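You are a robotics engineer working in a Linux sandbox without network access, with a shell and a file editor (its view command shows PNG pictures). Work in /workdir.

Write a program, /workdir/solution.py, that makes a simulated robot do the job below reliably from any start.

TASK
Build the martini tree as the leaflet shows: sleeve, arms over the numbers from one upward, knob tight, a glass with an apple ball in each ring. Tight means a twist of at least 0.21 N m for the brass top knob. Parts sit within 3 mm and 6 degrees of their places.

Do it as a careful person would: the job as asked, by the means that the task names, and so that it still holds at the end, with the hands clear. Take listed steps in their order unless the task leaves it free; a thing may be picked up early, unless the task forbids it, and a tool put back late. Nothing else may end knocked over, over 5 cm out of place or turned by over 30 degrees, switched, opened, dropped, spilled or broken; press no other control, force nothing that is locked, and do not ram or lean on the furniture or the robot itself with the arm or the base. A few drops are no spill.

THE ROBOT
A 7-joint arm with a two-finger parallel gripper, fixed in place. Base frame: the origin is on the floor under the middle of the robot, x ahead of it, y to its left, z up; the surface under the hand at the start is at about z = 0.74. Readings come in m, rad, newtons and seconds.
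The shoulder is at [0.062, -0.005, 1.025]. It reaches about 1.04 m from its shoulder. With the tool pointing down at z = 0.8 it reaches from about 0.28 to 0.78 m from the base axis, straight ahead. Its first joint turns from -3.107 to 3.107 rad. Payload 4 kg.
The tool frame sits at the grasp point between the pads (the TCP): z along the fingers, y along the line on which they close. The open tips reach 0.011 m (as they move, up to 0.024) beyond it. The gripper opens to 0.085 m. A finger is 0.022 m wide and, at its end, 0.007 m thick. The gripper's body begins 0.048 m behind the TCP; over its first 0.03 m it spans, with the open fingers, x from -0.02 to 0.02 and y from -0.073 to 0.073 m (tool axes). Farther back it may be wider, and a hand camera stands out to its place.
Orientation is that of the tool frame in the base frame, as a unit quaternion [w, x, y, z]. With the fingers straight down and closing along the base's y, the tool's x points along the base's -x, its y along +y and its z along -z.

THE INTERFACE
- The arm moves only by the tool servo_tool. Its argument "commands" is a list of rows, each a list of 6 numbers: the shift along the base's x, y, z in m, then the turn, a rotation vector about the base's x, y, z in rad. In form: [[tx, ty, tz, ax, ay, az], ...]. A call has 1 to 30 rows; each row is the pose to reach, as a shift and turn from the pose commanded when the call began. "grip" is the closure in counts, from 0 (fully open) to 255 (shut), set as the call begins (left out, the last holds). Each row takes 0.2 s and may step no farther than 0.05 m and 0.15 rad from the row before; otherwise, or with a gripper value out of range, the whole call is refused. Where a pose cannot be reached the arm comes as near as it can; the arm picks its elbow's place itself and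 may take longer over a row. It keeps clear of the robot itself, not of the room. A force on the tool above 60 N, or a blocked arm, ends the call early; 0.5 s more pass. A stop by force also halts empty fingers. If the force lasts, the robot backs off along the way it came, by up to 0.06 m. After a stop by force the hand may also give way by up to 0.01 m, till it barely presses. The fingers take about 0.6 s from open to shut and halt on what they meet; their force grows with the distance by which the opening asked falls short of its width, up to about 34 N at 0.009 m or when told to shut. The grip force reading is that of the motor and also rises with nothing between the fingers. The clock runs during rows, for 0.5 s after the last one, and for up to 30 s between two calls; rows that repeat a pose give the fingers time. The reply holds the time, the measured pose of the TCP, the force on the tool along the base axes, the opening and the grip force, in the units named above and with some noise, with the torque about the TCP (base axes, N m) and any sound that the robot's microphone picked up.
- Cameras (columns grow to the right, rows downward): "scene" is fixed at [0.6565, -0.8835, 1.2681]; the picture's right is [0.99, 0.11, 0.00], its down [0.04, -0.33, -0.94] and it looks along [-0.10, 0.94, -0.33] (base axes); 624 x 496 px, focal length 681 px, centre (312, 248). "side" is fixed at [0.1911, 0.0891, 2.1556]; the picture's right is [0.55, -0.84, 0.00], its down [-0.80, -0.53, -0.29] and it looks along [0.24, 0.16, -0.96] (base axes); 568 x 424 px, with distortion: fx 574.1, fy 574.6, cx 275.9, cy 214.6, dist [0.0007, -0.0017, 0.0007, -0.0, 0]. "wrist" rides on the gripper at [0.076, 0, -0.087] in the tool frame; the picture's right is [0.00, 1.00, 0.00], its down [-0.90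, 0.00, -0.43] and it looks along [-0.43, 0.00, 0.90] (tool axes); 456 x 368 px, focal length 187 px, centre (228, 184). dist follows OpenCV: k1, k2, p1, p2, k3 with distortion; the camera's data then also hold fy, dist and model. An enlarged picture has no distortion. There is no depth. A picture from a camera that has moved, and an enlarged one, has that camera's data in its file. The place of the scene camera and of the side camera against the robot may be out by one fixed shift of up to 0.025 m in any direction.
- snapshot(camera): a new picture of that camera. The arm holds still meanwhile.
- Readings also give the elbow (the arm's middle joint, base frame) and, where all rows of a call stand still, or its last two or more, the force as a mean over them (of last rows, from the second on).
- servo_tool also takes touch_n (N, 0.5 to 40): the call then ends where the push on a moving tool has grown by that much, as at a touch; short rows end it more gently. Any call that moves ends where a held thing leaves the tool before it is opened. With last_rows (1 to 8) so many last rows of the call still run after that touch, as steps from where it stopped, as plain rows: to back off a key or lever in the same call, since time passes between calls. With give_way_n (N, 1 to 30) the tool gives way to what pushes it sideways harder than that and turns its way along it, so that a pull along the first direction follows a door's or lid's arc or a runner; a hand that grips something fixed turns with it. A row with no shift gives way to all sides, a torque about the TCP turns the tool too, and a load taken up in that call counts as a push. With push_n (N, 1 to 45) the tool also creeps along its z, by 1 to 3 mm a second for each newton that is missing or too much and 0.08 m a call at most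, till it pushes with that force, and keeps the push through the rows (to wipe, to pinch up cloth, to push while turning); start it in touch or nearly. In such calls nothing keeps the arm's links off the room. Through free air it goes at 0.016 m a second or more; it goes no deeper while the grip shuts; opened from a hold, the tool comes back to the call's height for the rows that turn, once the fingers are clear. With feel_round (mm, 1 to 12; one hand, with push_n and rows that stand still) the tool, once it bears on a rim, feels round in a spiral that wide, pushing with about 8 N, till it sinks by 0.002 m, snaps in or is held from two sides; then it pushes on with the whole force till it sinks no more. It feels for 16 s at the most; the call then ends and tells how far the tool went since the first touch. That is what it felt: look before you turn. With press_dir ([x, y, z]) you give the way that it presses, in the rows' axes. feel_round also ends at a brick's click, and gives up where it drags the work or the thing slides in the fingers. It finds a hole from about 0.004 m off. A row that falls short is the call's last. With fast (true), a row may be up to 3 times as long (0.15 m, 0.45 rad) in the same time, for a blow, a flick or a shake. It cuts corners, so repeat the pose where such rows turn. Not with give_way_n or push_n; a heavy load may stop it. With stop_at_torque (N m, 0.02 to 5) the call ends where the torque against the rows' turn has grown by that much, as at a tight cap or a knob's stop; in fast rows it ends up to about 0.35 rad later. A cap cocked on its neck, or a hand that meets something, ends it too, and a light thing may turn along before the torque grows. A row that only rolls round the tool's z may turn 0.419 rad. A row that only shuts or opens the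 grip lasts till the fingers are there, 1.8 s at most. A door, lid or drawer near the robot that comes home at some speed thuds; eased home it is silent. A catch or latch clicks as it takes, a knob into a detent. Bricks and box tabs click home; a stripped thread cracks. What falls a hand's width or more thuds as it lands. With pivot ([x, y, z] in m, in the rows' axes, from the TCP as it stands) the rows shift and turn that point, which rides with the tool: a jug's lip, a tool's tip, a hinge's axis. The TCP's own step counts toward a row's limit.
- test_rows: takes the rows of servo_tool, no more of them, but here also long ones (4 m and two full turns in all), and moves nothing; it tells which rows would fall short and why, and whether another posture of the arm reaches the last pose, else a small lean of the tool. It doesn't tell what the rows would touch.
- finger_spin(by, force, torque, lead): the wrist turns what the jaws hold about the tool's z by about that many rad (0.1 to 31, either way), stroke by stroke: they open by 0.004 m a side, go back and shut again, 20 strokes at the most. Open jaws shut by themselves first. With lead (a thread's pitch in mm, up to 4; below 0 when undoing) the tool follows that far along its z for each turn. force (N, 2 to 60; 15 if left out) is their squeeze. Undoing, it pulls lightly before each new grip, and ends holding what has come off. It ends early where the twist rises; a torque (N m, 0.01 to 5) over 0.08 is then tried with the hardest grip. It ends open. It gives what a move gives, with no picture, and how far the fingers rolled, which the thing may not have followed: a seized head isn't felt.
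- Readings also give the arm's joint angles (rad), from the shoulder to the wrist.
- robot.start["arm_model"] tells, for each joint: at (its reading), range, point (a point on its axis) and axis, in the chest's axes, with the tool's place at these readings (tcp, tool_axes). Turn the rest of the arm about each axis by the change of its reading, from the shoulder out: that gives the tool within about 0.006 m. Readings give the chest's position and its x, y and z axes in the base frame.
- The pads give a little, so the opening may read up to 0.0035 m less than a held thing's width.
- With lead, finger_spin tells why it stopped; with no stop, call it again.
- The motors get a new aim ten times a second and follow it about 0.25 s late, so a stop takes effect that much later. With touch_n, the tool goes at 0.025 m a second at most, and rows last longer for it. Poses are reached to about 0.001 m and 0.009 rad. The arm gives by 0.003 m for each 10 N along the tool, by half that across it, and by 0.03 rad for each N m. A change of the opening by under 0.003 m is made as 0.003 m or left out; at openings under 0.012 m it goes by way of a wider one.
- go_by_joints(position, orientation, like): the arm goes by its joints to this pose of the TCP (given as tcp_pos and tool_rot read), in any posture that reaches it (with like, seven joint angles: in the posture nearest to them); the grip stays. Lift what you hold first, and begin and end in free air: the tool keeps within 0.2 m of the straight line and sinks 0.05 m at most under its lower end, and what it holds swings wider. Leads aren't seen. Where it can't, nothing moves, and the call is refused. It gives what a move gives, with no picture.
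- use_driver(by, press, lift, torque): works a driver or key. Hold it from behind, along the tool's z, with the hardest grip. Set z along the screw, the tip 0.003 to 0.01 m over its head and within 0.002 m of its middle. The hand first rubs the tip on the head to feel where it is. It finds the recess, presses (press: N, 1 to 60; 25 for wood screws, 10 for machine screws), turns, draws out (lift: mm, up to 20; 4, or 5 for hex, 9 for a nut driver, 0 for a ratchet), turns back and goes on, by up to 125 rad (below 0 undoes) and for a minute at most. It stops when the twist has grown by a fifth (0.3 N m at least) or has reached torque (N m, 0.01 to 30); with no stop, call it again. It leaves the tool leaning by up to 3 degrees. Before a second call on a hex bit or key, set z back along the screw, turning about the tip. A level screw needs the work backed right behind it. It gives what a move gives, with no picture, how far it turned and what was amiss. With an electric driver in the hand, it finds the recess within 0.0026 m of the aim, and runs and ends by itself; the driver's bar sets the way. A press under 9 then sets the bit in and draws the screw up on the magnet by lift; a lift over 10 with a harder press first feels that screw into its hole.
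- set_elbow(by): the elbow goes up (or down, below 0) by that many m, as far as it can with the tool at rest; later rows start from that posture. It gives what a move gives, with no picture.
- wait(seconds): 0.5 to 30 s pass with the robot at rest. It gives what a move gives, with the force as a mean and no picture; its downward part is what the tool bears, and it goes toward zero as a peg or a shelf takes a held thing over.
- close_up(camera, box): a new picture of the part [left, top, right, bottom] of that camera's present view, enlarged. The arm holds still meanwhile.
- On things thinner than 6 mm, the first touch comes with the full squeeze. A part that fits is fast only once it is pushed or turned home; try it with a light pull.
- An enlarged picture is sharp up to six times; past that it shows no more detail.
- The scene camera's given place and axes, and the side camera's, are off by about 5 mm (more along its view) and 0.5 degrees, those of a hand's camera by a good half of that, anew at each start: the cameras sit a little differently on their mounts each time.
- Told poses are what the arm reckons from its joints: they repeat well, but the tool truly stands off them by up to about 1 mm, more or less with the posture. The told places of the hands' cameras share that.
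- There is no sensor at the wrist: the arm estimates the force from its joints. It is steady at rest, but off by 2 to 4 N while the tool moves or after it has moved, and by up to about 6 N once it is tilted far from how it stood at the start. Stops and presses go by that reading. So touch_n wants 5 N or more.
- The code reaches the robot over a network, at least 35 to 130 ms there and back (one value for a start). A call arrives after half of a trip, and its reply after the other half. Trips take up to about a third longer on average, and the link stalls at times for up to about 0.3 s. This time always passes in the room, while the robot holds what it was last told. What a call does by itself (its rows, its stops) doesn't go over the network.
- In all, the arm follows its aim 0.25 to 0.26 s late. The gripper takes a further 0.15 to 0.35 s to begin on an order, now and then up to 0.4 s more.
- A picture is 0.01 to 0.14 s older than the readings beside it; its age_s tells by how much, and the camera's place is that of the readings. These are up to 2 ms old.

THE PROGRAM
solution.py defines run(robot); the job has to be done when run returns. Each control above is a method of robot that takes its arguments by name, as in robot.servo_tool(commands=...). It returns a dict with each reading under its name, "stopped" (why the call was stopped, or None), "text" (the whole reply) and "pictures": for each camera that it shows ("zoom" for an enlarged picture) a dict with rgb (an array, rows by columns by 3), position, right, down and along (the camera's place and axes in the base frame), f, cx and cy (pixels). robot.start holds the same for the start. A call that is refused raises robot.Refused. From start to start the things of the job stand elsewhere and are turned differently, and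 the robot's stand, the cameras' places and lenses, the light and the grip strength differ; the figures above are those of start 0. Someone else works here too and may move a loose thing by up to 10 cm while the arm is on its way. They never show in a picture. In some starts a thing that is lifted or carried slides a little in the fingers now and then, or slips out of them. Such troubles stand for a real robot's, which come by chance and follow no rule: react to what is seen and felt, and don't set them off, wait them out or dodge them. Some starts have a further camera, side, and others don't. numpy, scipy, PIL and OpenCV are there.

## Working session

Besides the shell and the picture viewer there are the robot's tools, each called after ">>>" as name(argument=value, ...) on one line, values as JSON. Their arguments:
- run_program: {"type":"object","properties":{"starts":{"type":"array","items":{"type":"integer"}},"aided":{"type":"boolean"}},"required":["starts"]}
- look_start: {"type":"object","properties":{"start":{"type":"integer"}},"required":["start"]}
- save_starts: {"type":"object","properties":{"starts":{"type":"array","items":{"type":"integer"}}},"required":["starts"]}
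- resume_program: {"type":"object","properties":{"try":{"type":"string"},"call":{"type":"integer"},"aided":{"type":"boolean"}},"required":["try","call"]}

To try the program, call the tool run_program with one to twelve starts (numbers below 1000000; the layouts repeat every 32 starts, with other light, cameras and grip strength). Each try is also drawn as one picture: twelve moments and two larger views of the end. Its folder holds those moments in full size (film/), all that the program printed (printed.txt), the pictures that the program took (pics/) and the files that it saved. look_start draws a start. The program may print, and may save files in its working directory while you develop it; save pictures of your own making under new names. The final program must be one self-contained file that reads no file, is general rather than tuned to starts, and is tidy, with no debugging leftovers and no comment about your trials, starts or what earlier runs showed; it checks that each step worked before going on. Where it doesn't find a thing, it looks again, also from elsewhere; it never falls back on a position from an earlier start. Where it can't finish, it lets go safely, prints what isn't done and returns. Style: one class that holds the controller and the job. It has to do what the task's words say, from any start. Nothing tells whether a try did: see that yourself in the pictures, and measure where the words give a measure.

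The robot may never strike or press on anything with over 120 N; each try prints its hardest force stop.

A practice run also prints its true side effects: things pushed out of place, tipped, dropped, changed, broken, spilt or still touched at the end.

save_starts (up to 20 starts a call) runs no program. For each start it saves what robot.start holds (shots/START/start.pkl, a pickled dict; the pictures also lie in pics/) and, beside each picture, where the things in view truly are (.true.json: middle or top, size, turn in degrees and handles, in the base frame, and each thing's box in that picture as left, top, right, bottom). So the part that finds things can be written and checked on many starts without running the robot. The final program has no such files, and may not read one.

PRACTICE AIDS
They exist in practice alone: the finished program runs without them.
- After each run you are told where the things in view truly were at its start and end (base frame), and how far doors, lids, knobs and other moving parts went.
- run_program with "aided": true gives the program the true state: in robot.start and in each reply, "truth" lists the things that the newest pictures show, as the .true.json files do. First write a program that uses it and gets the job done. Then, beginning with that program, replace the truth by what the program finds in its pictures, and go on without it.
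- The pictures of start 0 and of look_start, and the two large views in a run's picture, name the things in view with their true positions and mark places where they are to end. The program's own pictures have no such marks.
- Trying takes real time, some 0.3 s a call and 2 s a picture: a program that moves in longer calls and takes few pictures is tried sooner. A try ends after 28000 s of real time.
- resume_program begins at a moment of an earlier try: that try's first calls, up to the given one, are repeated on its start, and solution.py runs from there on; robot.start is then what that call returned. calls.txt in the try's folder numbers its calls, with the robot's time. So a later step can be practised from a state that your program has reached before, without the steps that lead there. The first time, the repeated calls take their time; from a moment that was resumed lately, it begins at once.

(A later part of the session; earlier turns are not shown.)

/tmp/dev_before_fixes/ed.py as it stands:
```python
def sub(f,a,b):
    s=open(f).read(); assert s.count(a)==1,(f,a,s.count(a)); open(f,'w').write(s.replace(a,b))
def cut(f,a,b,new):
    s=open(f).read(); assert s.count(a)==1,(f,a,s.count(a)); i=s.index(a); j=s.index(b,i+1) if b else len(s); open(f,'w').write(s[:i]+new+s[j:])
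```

```bash
cd /workdir && cat dev/p7_job.py; cat dev/dbg.py; cat dev/make.py
```

```text
    # ----------------------------------------------------------------------------------- handling

    def grasp(self, plan):
        """Closes the fingers on a part, looking at it on the way down."""
        thing, target = plan.thing, plan.path[-1]
        self.travel(plan.path[0], plan.joints[0])
        self.set_opening(plan.width + SLACK[thing.kind])
        self.way_out, self.in_doubt = self.tool, True
        self.check_around(thing)
        for height in (0.025, 0):
            self.watch_base()
            before = thing.pose
            if not self.measure(thing, [self.close_up(surface(thing))], (0.002, 0.002, 0.001), 0.02):
                raise Mishap(f"the {thing.kind} is not where it was")
            pinch = carry(inv(before) @ target, fingertip(plan.width) * UP)[2] * UP
            target = shifted(target, carry(thing.pose, pinch) - carry(before, pinch),
                             np.cross(before[:3, 2], thing.pose[:3, 2]), carry(before, pinch))
            self.move(pose(height * plan.away) @ target, touch=8)
        self.set_opening(plan.width - SQUEEZE[thing.kind])
        thing.grip, thing.width, thing.setbacks = in_hand(thing.kind, inv(self.tool) @ thing.pose), plan.width, 0
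        self.loose, self.mounted = ([other for other in things if other is not thing] for things in (self.loose, self.mounted))
        self.held = thing
        if not self.holding() or abs(self.opening + 0.001 - plan.width) > 0.004:
            self.let_go()
            raise Mishap(f"the fingers did not close on the {thing.kind}")
        self.in_doubt = False

    def pick(self, plan):
        """Takes up a loose part and sees how it lies in the hand."""
        self.grasp(plan)
        self.move(pose(LIFT * plan.away) @ self.tool, step=0.012)
        self.look_at_hand(anew=True)

    def check_around(self, thing):
        """Makes sure that what stood round a part is still in its place."""
        near = [other for other in self.loose if other is not thing and norm(middle(other) - middle(thing)) < 0.12]
        view = self.close_up(np.vstack([surface(other) for other in near + [thing]]))
        for other in near:
            if (in_sight(view, surface(other)[::8]).mean() > 0.9 and self.setbacks < 3
                    and self.is_gone(other, [view], (0.002, 0.002, 0.0001), 0.002)):
                raise Mishap(f"a {other.kind} near the {thing.kind} is not where it was")

    def look_at_hand(self, view=None, anew=False):
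        """Measures how the held part lies in the hand; unless it has just been taken, it should lie as before."""
        thing, before = self.held, self.held.grip
        if not self.holding():
            raise Mishap(f"the {thing.kind} has slipped out of the fingers")
        view = view or self.close_up(carry(self.tool @ before, cloud(thing.kind)), 0.006)
        turns = turn("z", np.arange(0, 72, 12 if anew and thing.kind == "sleeve" else 72) * DEG)
        pinch = carry(self.tool, (fingertip(thing.width) - 0.008) * UP)
        for slips in ([(0, 0)], product((0, 0.005, 0.01), (0, -7, 7, -14, 14, -22, 22, -30, 30))):
            starts = [shifted(self.tool @ before @ turned, -drop * UP, swing * DEG * self.tool[:3, 1], pinch)
                      for (drop, swing), turned in product(slips, turns)]
            thing.pose = starts[0]
            seen = self.measure(thing, [view], 0.002, 0.03, 0.08, starts=starts)
            if thing.score > SURE[thing.kind]:
                break
        if not seen:
            raise Mishap(f"cannot make out the {thing.kind} in the hand")
        thing.grip = in_hand(thing.kind, inv(self.tool) @ thing.pose)
        if not anew and (norm(thing.grip[:3, 3] - before[:3, 3]) > 0.008 or norm(thing.grip[:3, 2] - before[:3, 2]) > 0.1):
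            raise Mishap(f"the {thing.kind} has slid in the fingers")

    def look_at_base(self, *views):
        if not self.measure(self.base, views, (0.002, 0.002, 0.0007), 0.002, 0.001):
            self.disc = None
            raise Mishap("the base is not where it was")
        self.base.pose = turned_to_marks(self.base.pose, views)

    def let_go(self):
        """Opens the fingers and draws them back; until it is seen again, the part may lie anywhere."""
        thing, self.held, self.in_doubt = self.held, None, True
        thing.pose = self.tool @ thing.grip
        self.set_opening(thing.width + SLACK[thing.kind])
        self.way_out = self.tool @ pose(-0.07 * UP)
        self.move(self.way_out, step=0.012)
        return thing

    def over(self, seat, height):
        """The tool pose that has the held part at a height over its seat."""
        return lifted(self.base.pose @ seat, height) @ inv(self.held.grip)

    def height_over(self, seat):
        return (self.tool @ self.held.grip - self.base.pose @ seat)[2, 3]

    def lower(self, seat, height, force=6, step=0.01):
        """Lowers the held part to a height over its seat; tells how far over that it has come to stand."""
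        self.slide(self.over(seat, height), step, force)
        if not self.holding():
            raise Mishap(f"the {self.held.kind} has slipped out of the fingers")
        return self.height_over(seat) - height

    def thread(self, seat, entry):
        """Feels the held part past the edge that it meets at this height over its seat."""
        for attempt in range(8):
            aim = pose(0.0007 * attempt ** 0.5 * heading(2.4 * attempt)) @ seat
            self.lower(aim, entry + 0.004)
            self.look_at_hand()
            if self.lower(aim, entry - 0.015, 5, 0.003) < 0.005:
                return
        raise Mishap(f"the {self.held.kind} does not go in")

    def come_over_rod(self, plan):
        """Measures the rod's top from aside, then brings the held part over it."""
        self.look_at_base(self.close_up(surface(self.base)), self.close_up(carry(self.base.pose, corners(0.012, SHOULDER))))
        self.way_out = self.over(plan.seat, plan.goal.rise)
        self.move(self.way_out)
        self.look_at_hand()

    def stack(self, plan, number):
        """Guides the held sleeve or arm down the rod."""
        self.come_over_rod(plan)
        self.thread(plan.seat, SHOULDER - carry(plan.seat, cloud(self.held.kind))[:, 2].min())
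        if not any(self.lower(plan.seat, -0.001, force) < 0.003 for force in (10, 20)):
            raise Mishap(f"the {self.held.kind} sticks on the rod")

    def screw_on(self, plan, number):
        """Sets the held knob on the stud and turns it tight."""
        self.come_over_rod(plan)
        for attempt in range(8):
            aim = pose(0.0007 * attempt ** 0.5 * heading(2.4 * attempt)) @ plan.seat
            self.lower(aim, 0.004)
            self.look_at_hand()
            if self.lower(aim, -0.009, 6, 0.003) < 0.006:
                return self.tighten(plan, number)
        raise Mishap("the knob does not go on the stud")

    def twist(self):
        """Turns the knob on a little with the hardest grip and tells the twist, by the torque that letting go takes off."""
        self.set_opening(0)
        self.move(self.tool @ turn("z", 0.12))
        wound = self.reply["torque"][2]
        self.set_opening(self.held.width + SLACK["knob"])
        return wound - self.reply["torque"][2]

    def tighten(self, plan, number):
        """Spins the knob between the fingers down the stud until it is tight on the arms."""
        heights = [self.height_over(self.rest("knob", number))]
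        for _ in range(6):
            stopped = self.read(self.robot.finger_spin(by=31, lead=PITCH_MM, torque=1.35 * TIGHT)) or ""
            heights.append(self.height_over(self.rest("knob", number)))
            if stopped or heights[-1] > max(heights[-2] - 0.0005, -0.004):
                break
        self.log(f"heights {np.array(heights) * 1000}")  # DEBUG
        if heights[-1] > 0.0015:
            self.read(self.robot.finger_spin(by=-31, lead=-PITCH_MM))
            raise Mishap("the knob does not run down the stud")
        self.tight = "rose to the torque" in stopped or any(self.twist() > 1.1 * TIGHT for _ in range(3))

    def hang(self, plan, number):
        """Lowers the held glass, foot first, through an arm's ring."""
        arm = self.part_on_tree("arm", number)
        view = self.close_up(carry(arm.pose, circle(RING_OUTER, 0, RING_AT)[:, :3]))
        if self.is_gone(arm, [view], (0.002, 0.002, 0.0003), 0.003, starts=arm.pose @ PLAY):
            self.disc = None
            raise Mishap("the ring is not where it was")
        seat = self.seats("glass", number)[plan.index]
        self.thread(seat, GLASS_WAIST)
        self.settle(plan, number)

    def settle(self, plan, number):
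        """Sets the held glass, whose stem is in the ring, upright into it."""
        seat = self.seats("glass", number)[plan.index]
        self.lower(seat, 0.012, 5)
        self.look_at_hand()
        if self.lower(seat, 0, 5, 0.004) > 0.002:
            raise Mishap("the glass does not sink into the ring")

    def fill(self, plan, number):
        """Brings the held ball into the mouth of a glass."""
        glass = self.part_on_tree("glass", number)
        if self.is_gone(glass, [self.close_up(surface(glass))], (0.002, 0.002, 0.001)):
            self.disc = None
            raise Mishap("the glass is not where it was")
        if self.lower(self.seats("ball", number)[plan.index], 0, 5) > 0.003:
            raise Mishap("the hand met something over the glass")

    def rest(self, kind, number):
        """The pose in the base's frame that a part has on the finished tree."""
        if kind == "knob":
            return pose((DISC + SLEEVE + KIT["arm"] * HUB) * UP)
        if kind == "ball":
            return pose(carry(self.part_on_tree("glass", number).seat, BALL_SEAT * UP))
        return self.seats(kind, number)[0]

    def note_if_seated(self, kind, number, views):
        """Counts a part as mounted if the views show it in its place on the tree; a slack knob may stand higher."""
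        seated = []
        for height in (0, 0.004, 0.008) if kind == "knob" and not self.tight else (0,):
            thing = Record(kind=kind, number=number, pose=lifted(self.base.pose @ self.rest(kind, number), height))
            if self.measure(thing, views, (0.001, 0.001, 0.0005), 0.05 if kind == "glass" else 0.003):
                seated.append(thing)
        self.mounted += sorted(seated, key=lambda thing: thing.score)[-1:]
        return bool(seated)

    def mount(self, plan, work):
        """Does this work with the held part on the tree, lets go and sees that the part is in its place."""
        kind, number = self.undone()[0]
        self.reviewed = False
        work(plan, number)
        self.let_go()
        view = self.close_up(carry(self.base.pose @ self.rest(kind, number), cloud(kind)))
        if not self.note_if_seated(kind, number, [view]):
            raise Mishap(f"the {kind} is not in its place on the tree")

    def park(self, plan):
        """Sets the held part down on the table, lets go and sees how it lies."""
        with suppress(Mishap):
            self.look_at_hand(anew=True)
        self.lower(plan.seat, -0.001)
        thing = self.let_go()
        self.loose.append(thing)
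        view = self.close_up(surface(thing))
        if not any(self.measure(thing, [view], 0.003, 0.05, 0.2, reach) for reach in (0.003, 0.007)):
            raise Mishap(f"the {thing.kind} is not where it was let go")

    def put_down(self, goals):
        """Takes the held part to the first of these goals that it can reach."""
        thing, in_doubt = self.held, self.in_doubt
        plans = (self.plan_placing(thing, thing.grip, thing.width, goal, self.joints) for goal in goals)
        plan = next(filter(None, plans), None)
        if plan is None:
            raise Mishap(f"found no place for the {thing.kind}")
        self.travel(plan.path[0], plan.joints[0])
        self.way_out = self.tool
        if plan.goal.on_tree:
            self.look_at_hand()
            self.mount(plan, {"knob": self.screw_on, "glass": self.hang, "ball": self.fill}.get(thing.kind, self.stack))
        else:
            self.park(plan)
        self.in_doubt = in_doubt

    def amiss(self):
        """The parts on the tree that need a hand: a knob that is not tight, and glasses that hang askew."""
        return [thing for thing in self.mounted if thing.kind == "knob" and not self.tight
                or thing.kind == "glass" and thing.pose[2, 2] < np.cos(ASKEW)]

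    def mend(self, thing):
        """Takes hold of a part on the tree again, to tighten it or to set it upright."""
        self.setbacks += 1
        plan = self.plan_pick(thing, self.goal(thing.kind, thing.number))
        if plan is None:
            self.in_doubt = True
            raise Mishap(f"found no grip on the {thing.kind} on the tree")
        self.grasp(plan)
        self.mount(plan.placing, self.tighten if thing.kind == "knob" else self.settle)
        self.in_doubt = False

    # ------------------------------------------------------------------------------------ the job

    def review_tree(self):
        """Looks at the tree from three sides to see which parts are on it, and gives the views."""
        centre = self.base.pose[:3, 3]
        views = self.from_three_sides(centre, np.vstack([circle(CROWN, height)[:, :3] for height in (0, ROD_TOP)]) + centre)
        self.look_at_base(*views)
        for thing in self.tree()[1:]:
            if thing.kind == "arm":
                self.measure(thing, views, (0.0005, 0.0005, 0.0003), 0.003, starts=thing.pose @ PLAY)
            if thing.kind in ("glass", "ball") and self.is_gone(thing, views, 0.001, 0.05):
                self.mounted = [other for other in self.mounted if other is not thing]
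        undone = self.undone()
        for kind, number in [step for step in undone if step == undone[0] or step[0] == undone[0][0] == "ball"]:
            self.note_if_seated(kind, number, views)
        self.reviewed = True
        return views

    def advance(self):
        """Does the next thing that has to be done."""
        if self.disc is None:
            self.find_base()
        elif self.held:
            self.put_down(self.goals(self.held.kind) if self.held.setbacks < 3 else [self.parking(self.held.kind, None)])
        elif self.in_doubt:
            self.survey()
        elif not self.reviewed and self.undone()[:1] in ([("glass", 0)], [("ball", 0)], []):
            self.review_tree()
        elif self.amiss():
            self.mend(self.amiss()[0])
        else:
            self.pick(self.choose())

    def back_out(self):
        """Gets the hand into free air after a mishap."""
        self.setbacks += 1
        self.read(self.robot.wait(seconds=0.5))
        if self.held and not self.holding():
            self.set_opening(self.held.width + SLACK[self.held.kind])
            self.held, self.in_doubt = None, True
        if self.held:
            self.held.setbacks += 1
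        if self.way_out is not None:
            self.slide(self.way_out, 0.01, 20)

    def empty_hand(self):
        """Sets down what the hand still holds: on a bare place, or else on what is under it."""
        with suppress(Mishap, self.robot.Refused):
            self.put_down([self.parking(self.held.kind, None)])
        with suppress(Mishap, self.robot.Refused):
            if self.held:
                self.slide(lifted(self.tool, TABLE - self.tool[2, 3]), touch=6)
                self.let_go()

    def build(self):
        """Works until the tree is seen to be complete or nothing more comes of it, and says what is left undone."""
        fewest, fruitless = len(STEPS), 0
        while (self.undone() or self.amiss() or not self.reviewed) and fruitless < 40:
            try:
                self.advance()
            except (Mishap, self.robot.Refused) as mishap:
                self.log(f"MISHAP {mishap}")  # DEBUG
                print(f"Trying again: {str(mishap).split(';')[0]}.")
                if CONFIG.get("strict"): return  # DEBUG
                self.back_out()
            fruitless += 1
            if len(self.undone()) < fewest:
                fewest, fruitless, self.setbacks = len(self.undone()), 0, 0
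        if self.held:
            self.empty_hand()
        left = [f"{kind} {number + 1}" for kind, number in self.undone() + [(part.kind, part.number) for part in self.amiss()]]
        print(f"Not done: {', '.join(left)}." if left else "The martini tree is built.")


def run(robot):
    MartiniTreeBuilder(robot).build()


# ======================================================================================== DEBUG ONLY
import os, pickle, time, traceback, json
np.set_printoptions(precision=1, suppress=True, linewidth=200)


class Proxy:
    def __init__(self, robot, count):
        self._r, self.n, self.start, self.Refused, self.log = robot, count, robot.start, robot.Refused, None
        self.q = robot.start['joint angles']

    def __getattr__(self, name):
        def call(**k):
            self.n += 1
            try:
                r = getattr(self._r, name)(**k)
            except self.Refused as e:
                self.n -= 1
                self.log(f'  {name} REFUSED {str(e)[:200]} from {np.round(self.q, 2).tolist()} like {np.round(k.get("like", []), 2).tolist()}'); raise
            self.q = r.get('joint angles', self.q)
            if name not in ('close_up', 'snapshot', 'wait'):
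                extra = {a: b for a, b in k.items() if a not in ('commands', 'position', 'orientation', 'like')}
                last = np.array(k['commands'][-1]) * 1000 if 'commands' in k else ''
                if 'like' in k: last, extra = np.round(k['like'], 2).tolist(), f"off {abs(np.array(k['like']) - self.q).max():.2f}"
                self.log(f"  {name} {last} {extra} -> p{np.array(r['tcp_pos']) * 1000} F{np.array(r['ft_force'])} T{np.array(r['torque']) * 100} w{r['gripper_width'] * 1000:.1f}/{r['grip_force']:.0f}"
                         + (f" STOP {r['stopped']}" if r['stopped'] else ''))
                told = [l for l in r['text'].splitlines() if l.strip() and l.split(':')[0].strip() not in
                        ('clock', 'tcp_pos', 'tool_rot', 'ft_force', 'torque', 'gripper_width', 'grip_force', 'joint angles', 'elbow', 'chest position', 'chest axes', 'mean force', "joints allow a turn about the tool's z of")]
                if told: self.log('     TEXT ' + ' | '.join(told)[:500])
            return r
        return call


class Debug(MartiniTreeBuilder):
    SKIP = ('robot', 'file', 't0')

    def __init__(self, robot, resume=None):
        self.file, self.t0, self.shots, self.done = open('log.txt', 'w'), time.time(), 0, 0
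        proxy = Proxy(robot, 0); proxy.log = self.log
        if resume:
            state = pickle.load(open(resume, 'rb')); proxy.n = state.pop('calls'); vars(self).update(state)
            self.robot = proxy; self.read(robot.start); self.lag = np.zeros(6)
            for k, v in dict(in_doubt=False, way_out=None, tight=any(t.kind == 'knob' for t in self.mounted), reviewed=False, setbacks=0).items(): vars(self).setdefault(k, v)
            if self.held: vars(self.held).setdefault('setbacks', 0)
        else:
            super().__init__(proxy)

    def log(self, text):
        self.file.write(f"{self.robot.n:4d} {self.reply['clock']:6.1f} {text}\n"); self.file.flush()

    def checkpoint(self, name=''):
        state = {k: v for k, v in vars(self).items() if k not in self.SKIP}; state['calls'] = self.robot.n
        state['lens'] = {**self.lens, 'rgb': np.zeros((368, 456, 0))}; state['reply'] = {k: v for k, v in self.reply.items() if k != 'pictures'}
        pickle.dump(state, open(f'ck{self.robot.n}.pkl', 'wb')); self.log(f'CHECKPOINT ck{self.robot.n} {name} real {time.time() - self.t0:.0f} cpu {time.process_time():.0f}')

    def dump(self, view, name, **more):
        d = {k: v for k, v in vars(view).items() if k not in ('edges', 'planes')}
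        d['image'] = cv2.imencode('.jpg', view.image.clip(0, 255).astype(np.uint8), [cv2.IMWRITE_JPEG_QUALITY, 97, cv2.IMWRITE_JPEG_SAMPLING_FACTOR, cv2.IMWRITE_JPEG_SAMPLING_FACTOR_444])[1]
        pickle.dump({**d, **more}, open(name + '.pkl', 'wb'))

    def measure(self, thing, views, *a, **k):
        before = thing.pose.copy()
        ok = super().measure(thing, views, *a, **k)
        self.shots += 1
        d = difference(before, thing.pose)
        self.log(f"SEE {self.shots} {thing.kind}{'(held)' if thing is self.held else ''} {thing.score:.2f} {'' if ok else 'NOT THERE'} d{(carry(thing.pose, MIDDLE[thing.kind] if thing.kind != 'arm' else (0, 0, 0)) - carry(before, MIDDLE[thing.kind] if thing.kind != 'arm' else (0, 0, 0))) * 1000} r{d[3:] / DEG} at{thing.pose[:3, 3] * 1000} tilt {np.degrees(np.arccos(min(1, thing.pose[2, 2]))):.1f}")
        others = [(o.kind, o.pose if o is not self.held else self.tool @ o.grip) for o in self.tree() + self.loose + [self.held] if o and o is not thing]
        self.dump(views[-1], f'see{self.shots:03d}', kind=thing.kind, before=before, after=thing.pose, score=thing.score, others=others, args=(a, k))
        return ok

    def take_stock(self, views, *a):
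        for i, v in enumerate(views): self.dump(v, f'surv{self.robot.n}_{i}')
        found = super().take_stock(views, *a)
        self.log(f'STOCK {len(found)} ' + ' '.join(f'{t.kind[0]}{t.score:.2f}{(middle(t) * 1000).round()}<{np.degrees(np.arccos(min(1, t.pose[2, 2]))):.0f}' for t in found))
        return found

    def mend(self, thing):
        self.log(f'MEND {thing.kind} {thing.number} tilt {np.degrees(np.arccos(thing.pose[2, 2])):.1f}'); super().mend(thing)

    def pick(self, plan):
        g = inv(plan.path[-1]) @ plan.thing.pose
        self.log(f"PICK {plan.thing.kind} at {middle(plan.thing) * 1000} cost {plan.cost:.1f} lean {np.degrees(np.arctan2(g[0, 2], -g[2, 2])):.0f} {'' if plan.placing.goal.on_tree else 'to park'}")
        super().pick(plan)

    def advance(self):
        step = '%s %d' % (self.undone() + [('end', 0)])[0]
        if step == CONFIG.get('until'): raise SystemError('until')
        self.checkpoint(f"STEP {step} {'held ' + self.held.kind if self.held else ''}")
        super().advance()


def run(robot):
    builder = Debug(robot, CONFIG.get('resume'))
    try:
        exec(CONFIG.get('code', 'builder.build()'), globals() | {'builder': builder, 'b': builder})
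    except Exception:
        builder.log(traceback.format_exc()); print(traceback.format_exc()[-300:])
    truth = builder.robot._r.snapshot(camera='scene').get('truth')
    if truth:
        builder.log('TRUTH ' + json.dumps([(t['name'].split()[-1], t['centre'], t['yaw'], t['tilt'], t['foot_top_z']) for t in truth]))
    print(f'real {time.time() - builder.t0:.0f} cpu {time.process_time():.0f} calls {builder.robot.n}')
#!/usr/bin/env python3
# make.py final | make.py [until=NAME] [resume=runs/X/ckN.pkl] [code=FILE]
import sys,glob,os
src=''.join(open(f).read() for f in sorted(glob.glob('/workdir/dev/p[0-9]_*.py')))
if sys.argv[1:]==['final']: src=''.join(l for l in src.splitlines(True) if not l.rstrip().endswith('# DEBUG'))
else:
    cfg=dict(a.split('=',1) for a in sys.argv[1:])
    if 'resume' in cfg: cfg['resume']=os.path.abspath(os.path.join('/workdir',cfg['resume']))
    if 'code' in cfg: cfg['code']=open(cfg['code']).read()
    src+=open('/workdir/dev/dbg.py').read()+f'\nCONFIG = {cfg!r}\n'
compile(src,'solution.py','exec'); open('/workdir/solution.py','w').write(src)
```

```bash
cd /workdir && grep -n -E "finger_spin|heights|MISHAP|MEND" runs/030_start18/log.txt | cut -c1-260 | head -50; cat dev/ed.py; cat dev/lg
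```

```text
267: 325  453.3   finger_spin  {'by': 31, 'lead': 1.25, 'torque': 0.28350000000000003} -> p[ 453.6  333.1 1013.8] F[0.9 1.9 1.2] T[-20.  12.   0.] w44.5/0
269: 325  514.4 heights [ 9.5 11.2]
270: 326  514.4   finger_spin  {'by': -31, 'lead': -1.25} -> p[ 453.9  331.9 1020.6] F[ 0.5 -0.1  1.8] T[11.  3. -9.] w44.5/0
272: 326  578.9 MISHAP the knob does not run down the stud
309: 405  680.8 MEND knob 0 tilt 0.2
320: 418  705.4   finger_spin  {'by': 31, 'lead': 1.25, 'torque': 0.28350000000000003} -> p[ 452.8  334.4 1004.2] F[-0.1  0.9  1.7] T[-7. -3. -6.] w44.7/0
322: 419  768.3   finger_spin  {'by': 31, 'lead': 1.25, 'torque': 0.28350000000000003} -> p[ 452.4  334.1 1001.4] F[-0.6 -0.3  1.3] T[ 7. -3. -5.] w44.7/0
324: 420  828.5   finger_spin  {'by': 31, 'lead': 1.25, 'torque': 0.28350000000000003} -> p[452.7 333.3 999.9] F[-0.7  0.1  1.1] T[ 5. -7. -6.] w44.7/0 STOP the twist at the wrist rose to the torque asked for
326: 420  894.0 heights [ 4.9  2.2 -0.6 -2.1]
489: 574 1098.2 MISHAP the glass is not where it was
526: 652 1190.4 MEND glass 0 tilt 3.8
542: 668 1224.8 MISHAP the glass does not sink into the ring
549: 674 1232.3 MISHAP the glass has slid in the fingers
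556: 681 1239.5 MISHAP the ring is not where it was
655: 795 1428.9 MISHAP found no free route
def rep(f, a, b):
    p='/workdir/dev/'+f; s=open(p).read(); assert s.count(a)==1,(f,a,s.count(a)); open(p,'w').write(s.replace(a,b))
def span(f, a, b, new):
    p='/workdir/dev/'+f; s=open(p).read(); assert s.count(a)==1,(f,a,s.count(a)); i=s.index(a); j=s.index(b,i+1) if b else len(s); open(p,'w').write(s[:i]+new+s[j:])
#!/bin/bash
awk -v a=$2 -v b=$3 '$1>=a && $1<=b' /workdir/runs/$1/log.txt | grep -v "WATCH\|TEXT stopped\|close_up\|go_by_joints \[" | sed 's/STOP stopped in row/STOP row/; s/the force on the tool changed.*//; s/ T\[[^]]*\]//; s/servo_tool/sv/; s/ real .*//; s/  */ /g' | cut -c1-${4:-170}
```

```bash
cd /workdir && grep -n -E "MISHAP|REFUSED" runs/030_start13/log.txt | cut -c1-330 | head -24; grep -h -A1 finger_spin runs/030_start{11,13,15}/log.txt | cut -c1-420 | head -20
```

```text
77: 128  189.8 MISHAP the sleeve sticks on the rod
91: 139  213.8   go_by_joints REFUSED it found no way there; nothing moved from [2.03, 0.7, 0.34, 2.25, -2.85, 0.59, 2.76] like [1.78, 0.19, -0.0, 2.03, -2.95, -0.14, 2.95]
92: 139  213.8   go_by_joints REFUSED it found no way there; nothing moved from [2.03, 0.7, 0.34, 2.25, -2.85, 0.59, 2.76] like [1.91, 0.45, 0.17, 2.14, -2.9, 0.23, 2.86]
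93: 139  213.8   go_by_joints REFUSED it found no way there; nothing moved from [2.03, 0.7, 0.34, 2.25, -2.85, 0.59, 2.76] like [1.97, 0.58, 0.26, 2.19, -2.88, 0.41, 2.81]
94: 139  213.8   go_by_joints REFUSED it found no way there; nothing moved from [2.03, 0.7, 0.34, 2.25, -2.85, 0.59, 2.76] like [2.0, 0.64, 0.3, 2.22, -2.86, 0.5, 2.79]
95: 139  213.8 MISHAP the robot refused a route
98: 140  217.2   go_by_joints REFUSED it found no way there; nothing moved from [2.03, 0.7, 0.34, 2.25, -2.85, 0.59, 2.76] like [1.78, 0.09, 0.0, 1.86, -2.95, -0.41, 2.95]
99: 140  217.2   go_by_joints REFUSED it found no way there; nothing moved from [2.03, 0.7, 0.34, 2.25, -2.85, 0.59, 2.76] like [1.91, 0.4, 0.17, 2.05, -2.9, 0.09, 2.86]
100: 140  217.2   go_by_joints REFUSED it found no way there; nothing moved from [2.03, 0.7, 0.34, 2.25, -2.85, 0.59, 2.76] like [1.97, 0.55, 0.25, 2.15, -2.88, 0.34, 2.81]
101: 140  217.2   go_by_joints REFUSED it found no way there; nothing moved from [2.03, 0.7, 0.34, 2.25, -2.85, 0.59, 2.76] like [2.0, 0.63, 0.3, 2.2, -2.86, 0.47, 2.79]
102: 140  217.2 MISHAP the robot refused a route
105: 141  220.0   go_by_joints REFUSED it found no way there; nothing moved from [2.03, 0.7, 0.34, 2.25, -2.85, 0.59, 2.76] like [1.78, 0.2, -0.0, 2.03, -2.95, -0.14, 2.95]
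106: 141  220.0   go_by_joints REFUSED it found no way there; nothing moved from [2.03, 0.7, 0.34, 2.25, -2.85, 0.59, 2.76] like [1.91, 0.45, 0.17, 2.14, -2.9, 0.23, 2.86]
107: 141  220.0   go_by_joints REFUSED it found no way there; nothing moved from [2.03, 0.7, 0.34, 2.25, -2.85, 0.59, 2.76] like [1.97, 0.58, 0.25, 2.19, -2.88, 0.41, 2.81]
108: 141  220.0   go_by_joints REFUSED it found no way there; nothing moved from [2.03, 0.7, 0.34, 2.25, -2.85, 0.59, 2.76] like [2.0, 0.64, 0.3, 2.22, -2.86, 0.5, 2.79]
109: 141  220.0 MISHAP the robot refused a route
112: 142  222.8   go_by_joints REFUSED it found no way there; nothing moved from [2.03, 0.7, 0.34, 2.25, -2.85, 0.59, 2.76] like [1.78, 0.2, -0.0, 2.03, -2.95, -0.14, 2.95]
113: 142  222.8   go_by_joints REFUSED it found no way there; nothing moved from [2.03, 0.7, 0.34, 2.25, -2.85, 0.59, 2.76] like [1.91, 0.45, 0.17, 2.14, -2.9, 0.23, 2.86]
114: 142  222.8   go_by_joints REFUSED it found no way there; nothing moved from [2.03, 0.7, 0.34, 2.25, -2.85, 0.59, 2.76] like [1.97, 0.58, 0.25, 2.19, -2.88, 0.41, 2.81]
115: 142  222.8   go_by_joints REFUSED it found no way there; nothing moved from [2.03, 0.7, 0.34, 2.25, -2.85, 0.59, 2.76] like [2.0, 0.64, 0.3, 2.22, -2.86, 0.5, 2.79]
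116: 142  222.8 MISHAP the robot refused a route
119: 143  225.4   go_by_joints REFUSED it found no way there; nothing moved from [2.03, 0.7, 0.34, 2.25, -2.85, 0.59, 2.76] like [1.78, 0.16, 0.0, 1.98, -2.95, -0.23, 2.95]
120: 143  225.4   go_by_joints REFUSED it found no way there; nothing moved from [2.03, 0.7, 0.34, 2.25, -2.85, 0.59, 2.76] like [1.91, 0.43, 0.17, 2.11, -2.9, 0.18, 2.86]
121: 143  225.4   go_by_joints REFUSED it found no way there; nothing moved from [2.03, 0.7, 0.34, 2.25, -2.85, 0.59, 2.76] like [1.97, 0.57, 0.25, 2.18, -2.88, 0.39, 2.81]
 433  613.0   finger_spin  {'by': 31, 'lead': 1.25, 'torque': 0.28350000000000003} -> p[ 570.1  343.2 1003.9] F[-0.3  0.2  0.4] T[-15.   5.  -2.] w44.4/0
 433  613.0      TEXT fingers rolled: 13.788 | strokes: 5
 434  674.3   finger_spin  {'by': 31, 'lead': 1.25, 'torque': 0.28350000000000003} -> p[ 569.7  343.1 1001.2] F[ 0.3 -0.2  1.3] T[ 2. 16.  4.] w44.4/0
 434  674.3      TEXT fingers rolled: 12.566 | strokes: 5
 435  735.0   finger_spin  {'by': 31, 'lead': 1.25, 'torque': 0.28350000000000003} -> p[570.1 343.1 999.3] F[-0.7 -0.3  0.6] T[-11.  -4.   7.] w44.4/0 STOP the twist at the wrist rose to the torque asked for
 435  735.0      TEXT fingers rolled: 11.449 | strokes: 6 | stopped: the twist at the wrist rose to the torque asked for
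--
 503  786.2   finger_spin  {'by': 31, 'lead': 1.25, 'torque': 0.28350000000000003} -> p[ 361.3  417.9 1002.2] F[ 1.1 -0.9 -3.4] T[ 1. 15.  1.] w44.5/0
 503  786.2      TEXT fingers rolled: 17.802 | strokes: 6
 504  853.4   finger_spin  {'by': 31, 'lead': 1.25, 'torque': 0.28350000000000003} -> p[ 360.8  417.4 1001. ] F[-0.7 -0.5 -2.3] T[-2.  1. -9.] w44.5/0
 504  853.4      TEXT fingers rolled: 12.566 | strokes: 5
 505  913.8   finger_spin  {'by': 31, 'lead': 1.25, 'torque': 0.28350000000000003} -> p[360.6 417.5 999.6] F[ 0.6  1.5 -2.3] T[-24.   5.  -3.] w44.5/0 STOP the twist at the wrist rose to the torque asked for
 505  913.8      TEXT fingers rolled: 7.4 | strokes: 5 | stopped: the twist at the wrist rose to the torque asked for
--
 543  820.1   finger_spin  {'by': 31, 'lead': 1.25, 'torque': 0.28350000000000003} -> p[ 381.9  534.5 1002.4] F[ 1.3 -3.5  2.6] T[41. 18.  2.] w44.3/0
 543  820.1      TEXT fingers rolled: 17.279 | strokes: 6
 544  887.3   finger_spin  {'by': 31, 'lead': 1.25, 'torque': 0.28350000000000003} -> p[ 382.1  534.5 1000. ] F[ 1.9 -2.2  0.6] T[19. 20.  4.] w44.3/0
 544  887.3      TEXT fingers rolled: 12.566 | strokes: 5
 545  947.0   finger_spin  {'by': 31, 'lead': 1.25, 'torque': 0.28350000000000003} -> p[382.  533.8 997.8] F[-0.1 -1.5  0.6] T[13. -1.  5.] w44.3/0 STOP the twist at the wrist rose to the torque asked for
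 545  947.0      TEXT fingers rolled: 7.854 | strokes: 5 | stopped: the twist at the wrist rose to the torque asked for
```

```bash
cd /workdir && dev/lg 030_start18 552 700 200
```

```text
 554 1073.6 SEE 111 glass(held) 0.75 d[-0.4 0.5 0.2] r[0. 0.1 0. ] at[368. 315.8 940.1] tilt 0.2
 555 1073.6 SEE 112 arm 0.88 d[ 1.7 -0.9 -0.3] r[ 0. 0.1 -0.2] at[453.4 331.5 906. ] tilt 0.2
 556 1073.6 sv [ 2. -1.7 -22.3 2.4 -3.3 -2.6] {'touch_n': 6} -> p[ 369.6 315.1 1014.9] F[-0.3 -0.2 0.8] w55.1/20
 557 1076.1 SEE 113 glass(held) 0.76 d[-0.2 -0. 0.2] r[-0. -0.1 -0. ] at[370.3 314.5 917.3] tilt 0.4
 558 1076.1 sv [ 0.3 0.1 -19. -1.5 2.5 1.7] {'touch_n': 5} -> p[370. 314.9 995.9] F[-0.3 1.5 1.1] w55.1/20
 559 1078.7 sv [ -0. 0.2 -45.9 -1.9 1.2 0.9] {'touch_n': 5} -> p[370.2 314.8 950.1] F[ 0. 1.2 -0.1] w55.1/21
 560 1081.4 SEE 114 glass(held) 0.62 d[ 0.1 0.1 -0.1] r[-0. -0. 0.] at[370.6 313.7 852.5] tilt 0.1
 561 1081.4 sv [ -0.2 0.1 -11.8 0.2 0.1 -0.9] {'touch_n': 5} -> p[369.8 316.2 940.2] F[1.2 0.6 2.9] w55.1/20 STOP row 4: 
 562 1083.3 sv [0. 0. 0. 0. 0. 0.] {'grip': 51} -> p[369.7 316.2 940.2] F[0.8 0.6 2.5] w68.1/0
 563 1084.6 sv [-0.6 -0.6 70. 0. 0. 0. ] {} -> p[ 369.3 315.3 1010.2] F[ 0.2 -0.3 0.4] w68.1/0
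 564 1086.6 SEE 115 glass 0.82 d[-0.1 0. 1.5] r[-0.1 0.2 -0. ] at[370. 314.3 842.3] tilt 0.2
 564 1086.6 CHECKPOINT ck564 STEP glass 4 
 564 1086.6 PICK glass at [682.8 556.9 765.5] cost 7.8 lean 60 to park
 571 1096.8 sv [0. 0. 0. 0. 0. 0.] {'grip': 202} -> p[636.6 535.2 851.4] F[0.6 1.1 1. ] w17.7/0
 574 1098.2 SEE 116 glass 0.01 NOT THERE d[0. 0. 0.] r[0. 0. 0.] at[649.4 594.1 764. ] tilt 88.3
 574 1098.2 MISHAP the glass is not where it was
 576 1099.8 sv [ 0. 0. -0.1 0. 0. 0. ] {'touch_n': 20} -> p[636.6 535.2 851.6] F[0.4 1.1 0.8] w17.7/0
 576 1100.8 CHECKPOINT ck576 STEP glass 4 
 589 1127.2 SEE 117 base 0.86 d[ 0.1 0.2 -0.4] r[ 0. -0. -0.] at[451.9 331.2 739.8] tilt 0.1
 589 1127.2 SEE 118 arm 0.71 d[ 1.5 -2.3 -0.5] r[ 0. -0. 2.3] at[453.3 330.1 822.8] tilt 0.0
 589 1127.2 SEE 119 arm 0.53 d[ 1.5 -2.8 0.8] r[ 0. -0. 2.2] at[452.9 330.5 851.2] tilt 0.2
 589 1127.2 SEE 120 arm 0.66 d[-0.7 1.1 0.1] r[ 0. -0. 0.] at[451.5 332.4 879.2] tilt 0.5
 589 1127.2 SEE 121 arm 0.66 d[-1.5 0.6 0.3] r[-0. 0. 0.2] at[451.9 332.1 905.9] tilt 0.1
 589 1127.2 SEE 122 arm 0.82 d[-0.2 -0. -0. ] r[-0.5 0. 0. ] at[452.3 332.6 934.6] tilt 0.1
 589 1127.2 SEE 123 glass 0.66 d[ 2. -0.2 1.9] r[ 0.8 -2.9 0.2] at[534.5 297.2 759.7] tilt 3.8
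 589 1127.2 SEE 124 glass 0.69 d[-0.6 -0. 0. ] r[-0.7 -0.6 0.1] at[509. 394.6 785.2] tilt 1.0
 589 1127.2 SEE 125 glass 0.73 d[-1. -0. 1.] r[0.1 0.8 0. ] at[408.3 405.5 814.2] tilt 0.9
 589 1127.2 SEE 126 glass 0.66 d[-0.2 0.3 0.3] r[-0.2 -0.7 0. ] at[370.5 314.6 842.2] tilt 0.8
 589 1127.2 SEE 127 glass 0.24 NOT THERE d[0. 0. 0.] r[0. 0. 0.] at[443.4 248. 869.7] tilt 0.1
 652 1190.4 STOCK 6 g0.58[823. 104. 764.]<82 b0.78[542. -50. 751.]<0 b0.78[607. 94. 759.]<0 b0.74[523. 6. 759.]<0 b0.74[551. 43. 759.]<0 b0.69[599. -50. 751.]<0
 652 1190.4 CHECKPOINT ck652 STEP glass 4 
 652 1190.4 MEND glass 0 tilt 3.8
 657 1210.4 sv [0. 0. 0. 0. 0. 0.] {'grip': 51} -> p[529.4 296.1 937.1] F[ 0.5 -0.6 1.2] w68.4/0
 660 1212.7 SEE 128 glass 0.65 d[-0.4 0.5 -0.8] r[-0.5 1.4 -0.3] at[532.8 297.3 758.8] tilt 2.3
 661 1212.7 sv [ 0.5 1.6 -55.8 -7. 23.4 -0.4] {'touch_n': 8} -> p[529.3 298.4 881. ] F[0.8 0.3 2.4] w68.1/0
 663 1216.4 SEE 129 glass 0.69 d[-1.2 -0.5 -0.5] r[-0.5 1.5 -0.7] at[530.3 296.3 758.3] tilt 0.8
 664 1216.4 sv [ 0.2 -0.3 -25.4 -9. 27.6 -0.3] {'touch_n': 8} -> p[529.6 298.3 855.9] F[-0.8 -0.4 1.9] w68.4/0
 665 1218.9 sv [0. 0. 0. 0. 0. 0.] {'grip': 110} -> p[529.5 298.5 856.4] F[-1.6 0.8 1. ] w55.6/21
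 666 1220.8 sv [ 2.9 1.4 11.7 6.7 11.4 -509.9] {'touch_n': 5} -> p[532.8 299.3 867.9] F[-0.1 1.8 0. ] w55.6/21
 667 1223.0 SEE 130 glass(held) 0.58 d[-0.5 -1.4 -0. ] r[-0.9 0.6 -0.1] at[530.5 295.1 769.8] tilt 1.4
 668 1223.0 sv [ 0.1 0.5 -11.9 17.5 -11.3 1.4] {'touch_n': 5} -> p[531.2 299.5 858.6] F[-1.7 0.9 0.6] w55.6/20 STOP row 4: 
 668 1224.8 MISHAP the glass does not sink into the ring
 670 1225.9 sv [ -1.3 -3.9 78.5 -20.3 -60.6 508.9] {'touch_n': 20} -> p[529. 296.1 933. ] F[ -1.4 1.4 -10.5] w55.6/20
 670 1229.9 CHECKPOINT ck670 STEP glass 0 held glass
 674 1232.3 SEE 131 glass(held) 0.38 d[-0.9 0.9 -2. ] r[0.3 1.6 0.2] at[527.2 299.5 852.3] tilt 1.9
 674 1232.3 SEE 132 glass(held) 0.54 d[-5.8 2.2 -3.8] r[ 1. 5.6 -10.4] at[519. 301.8 850.7] tilt 5.8
 674 1232.3 MISHAP the glass has slid in the fingers
 676 1235.9 sv [0. 0.1 0. 0. 0. 0. ] {'touch_n': 20} -> p[529.9 300.2 952.5] F[ -2.6 0.4 -10.8] w55.6/20
 676 1236.9 CHECKPOINT ck676 STEP glass 0 held glass
 680 1239.5 SEE 133 glass(held) 0.64 d[-1.3 -0. 0.3] r[0.7 1.2 0.1] at[527.5 299.8 854.4] tilt 1.9
 681 1239.5 SEE 134 arm 0.05 NOT THERE d[0. 0. 0.] r[0. 0. 0.] at[453.3 330.1 822.8] tilt 0.0
 681 1239.5 MISHAP the ring is not where it was
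 683 1241.4 sv [-0. -0. 0. -0.1 2. -0. ] {'touch_n': 20} -> p[531.6 300.1 956.5] F[ -3.8 0. -11.5] w55.6/20
 683 1242.4 CHECKPOINT ck683 STEP glass 0 held glass
 684 1242.4 sv [ 0. 0. 164.3 1.5 -1.3 0.1] {'touch_n': 10} -> p[ 534.1 299. 1003.3] F[0.7 0.3 0.1] w55.6/20 STOP row 3: 
```

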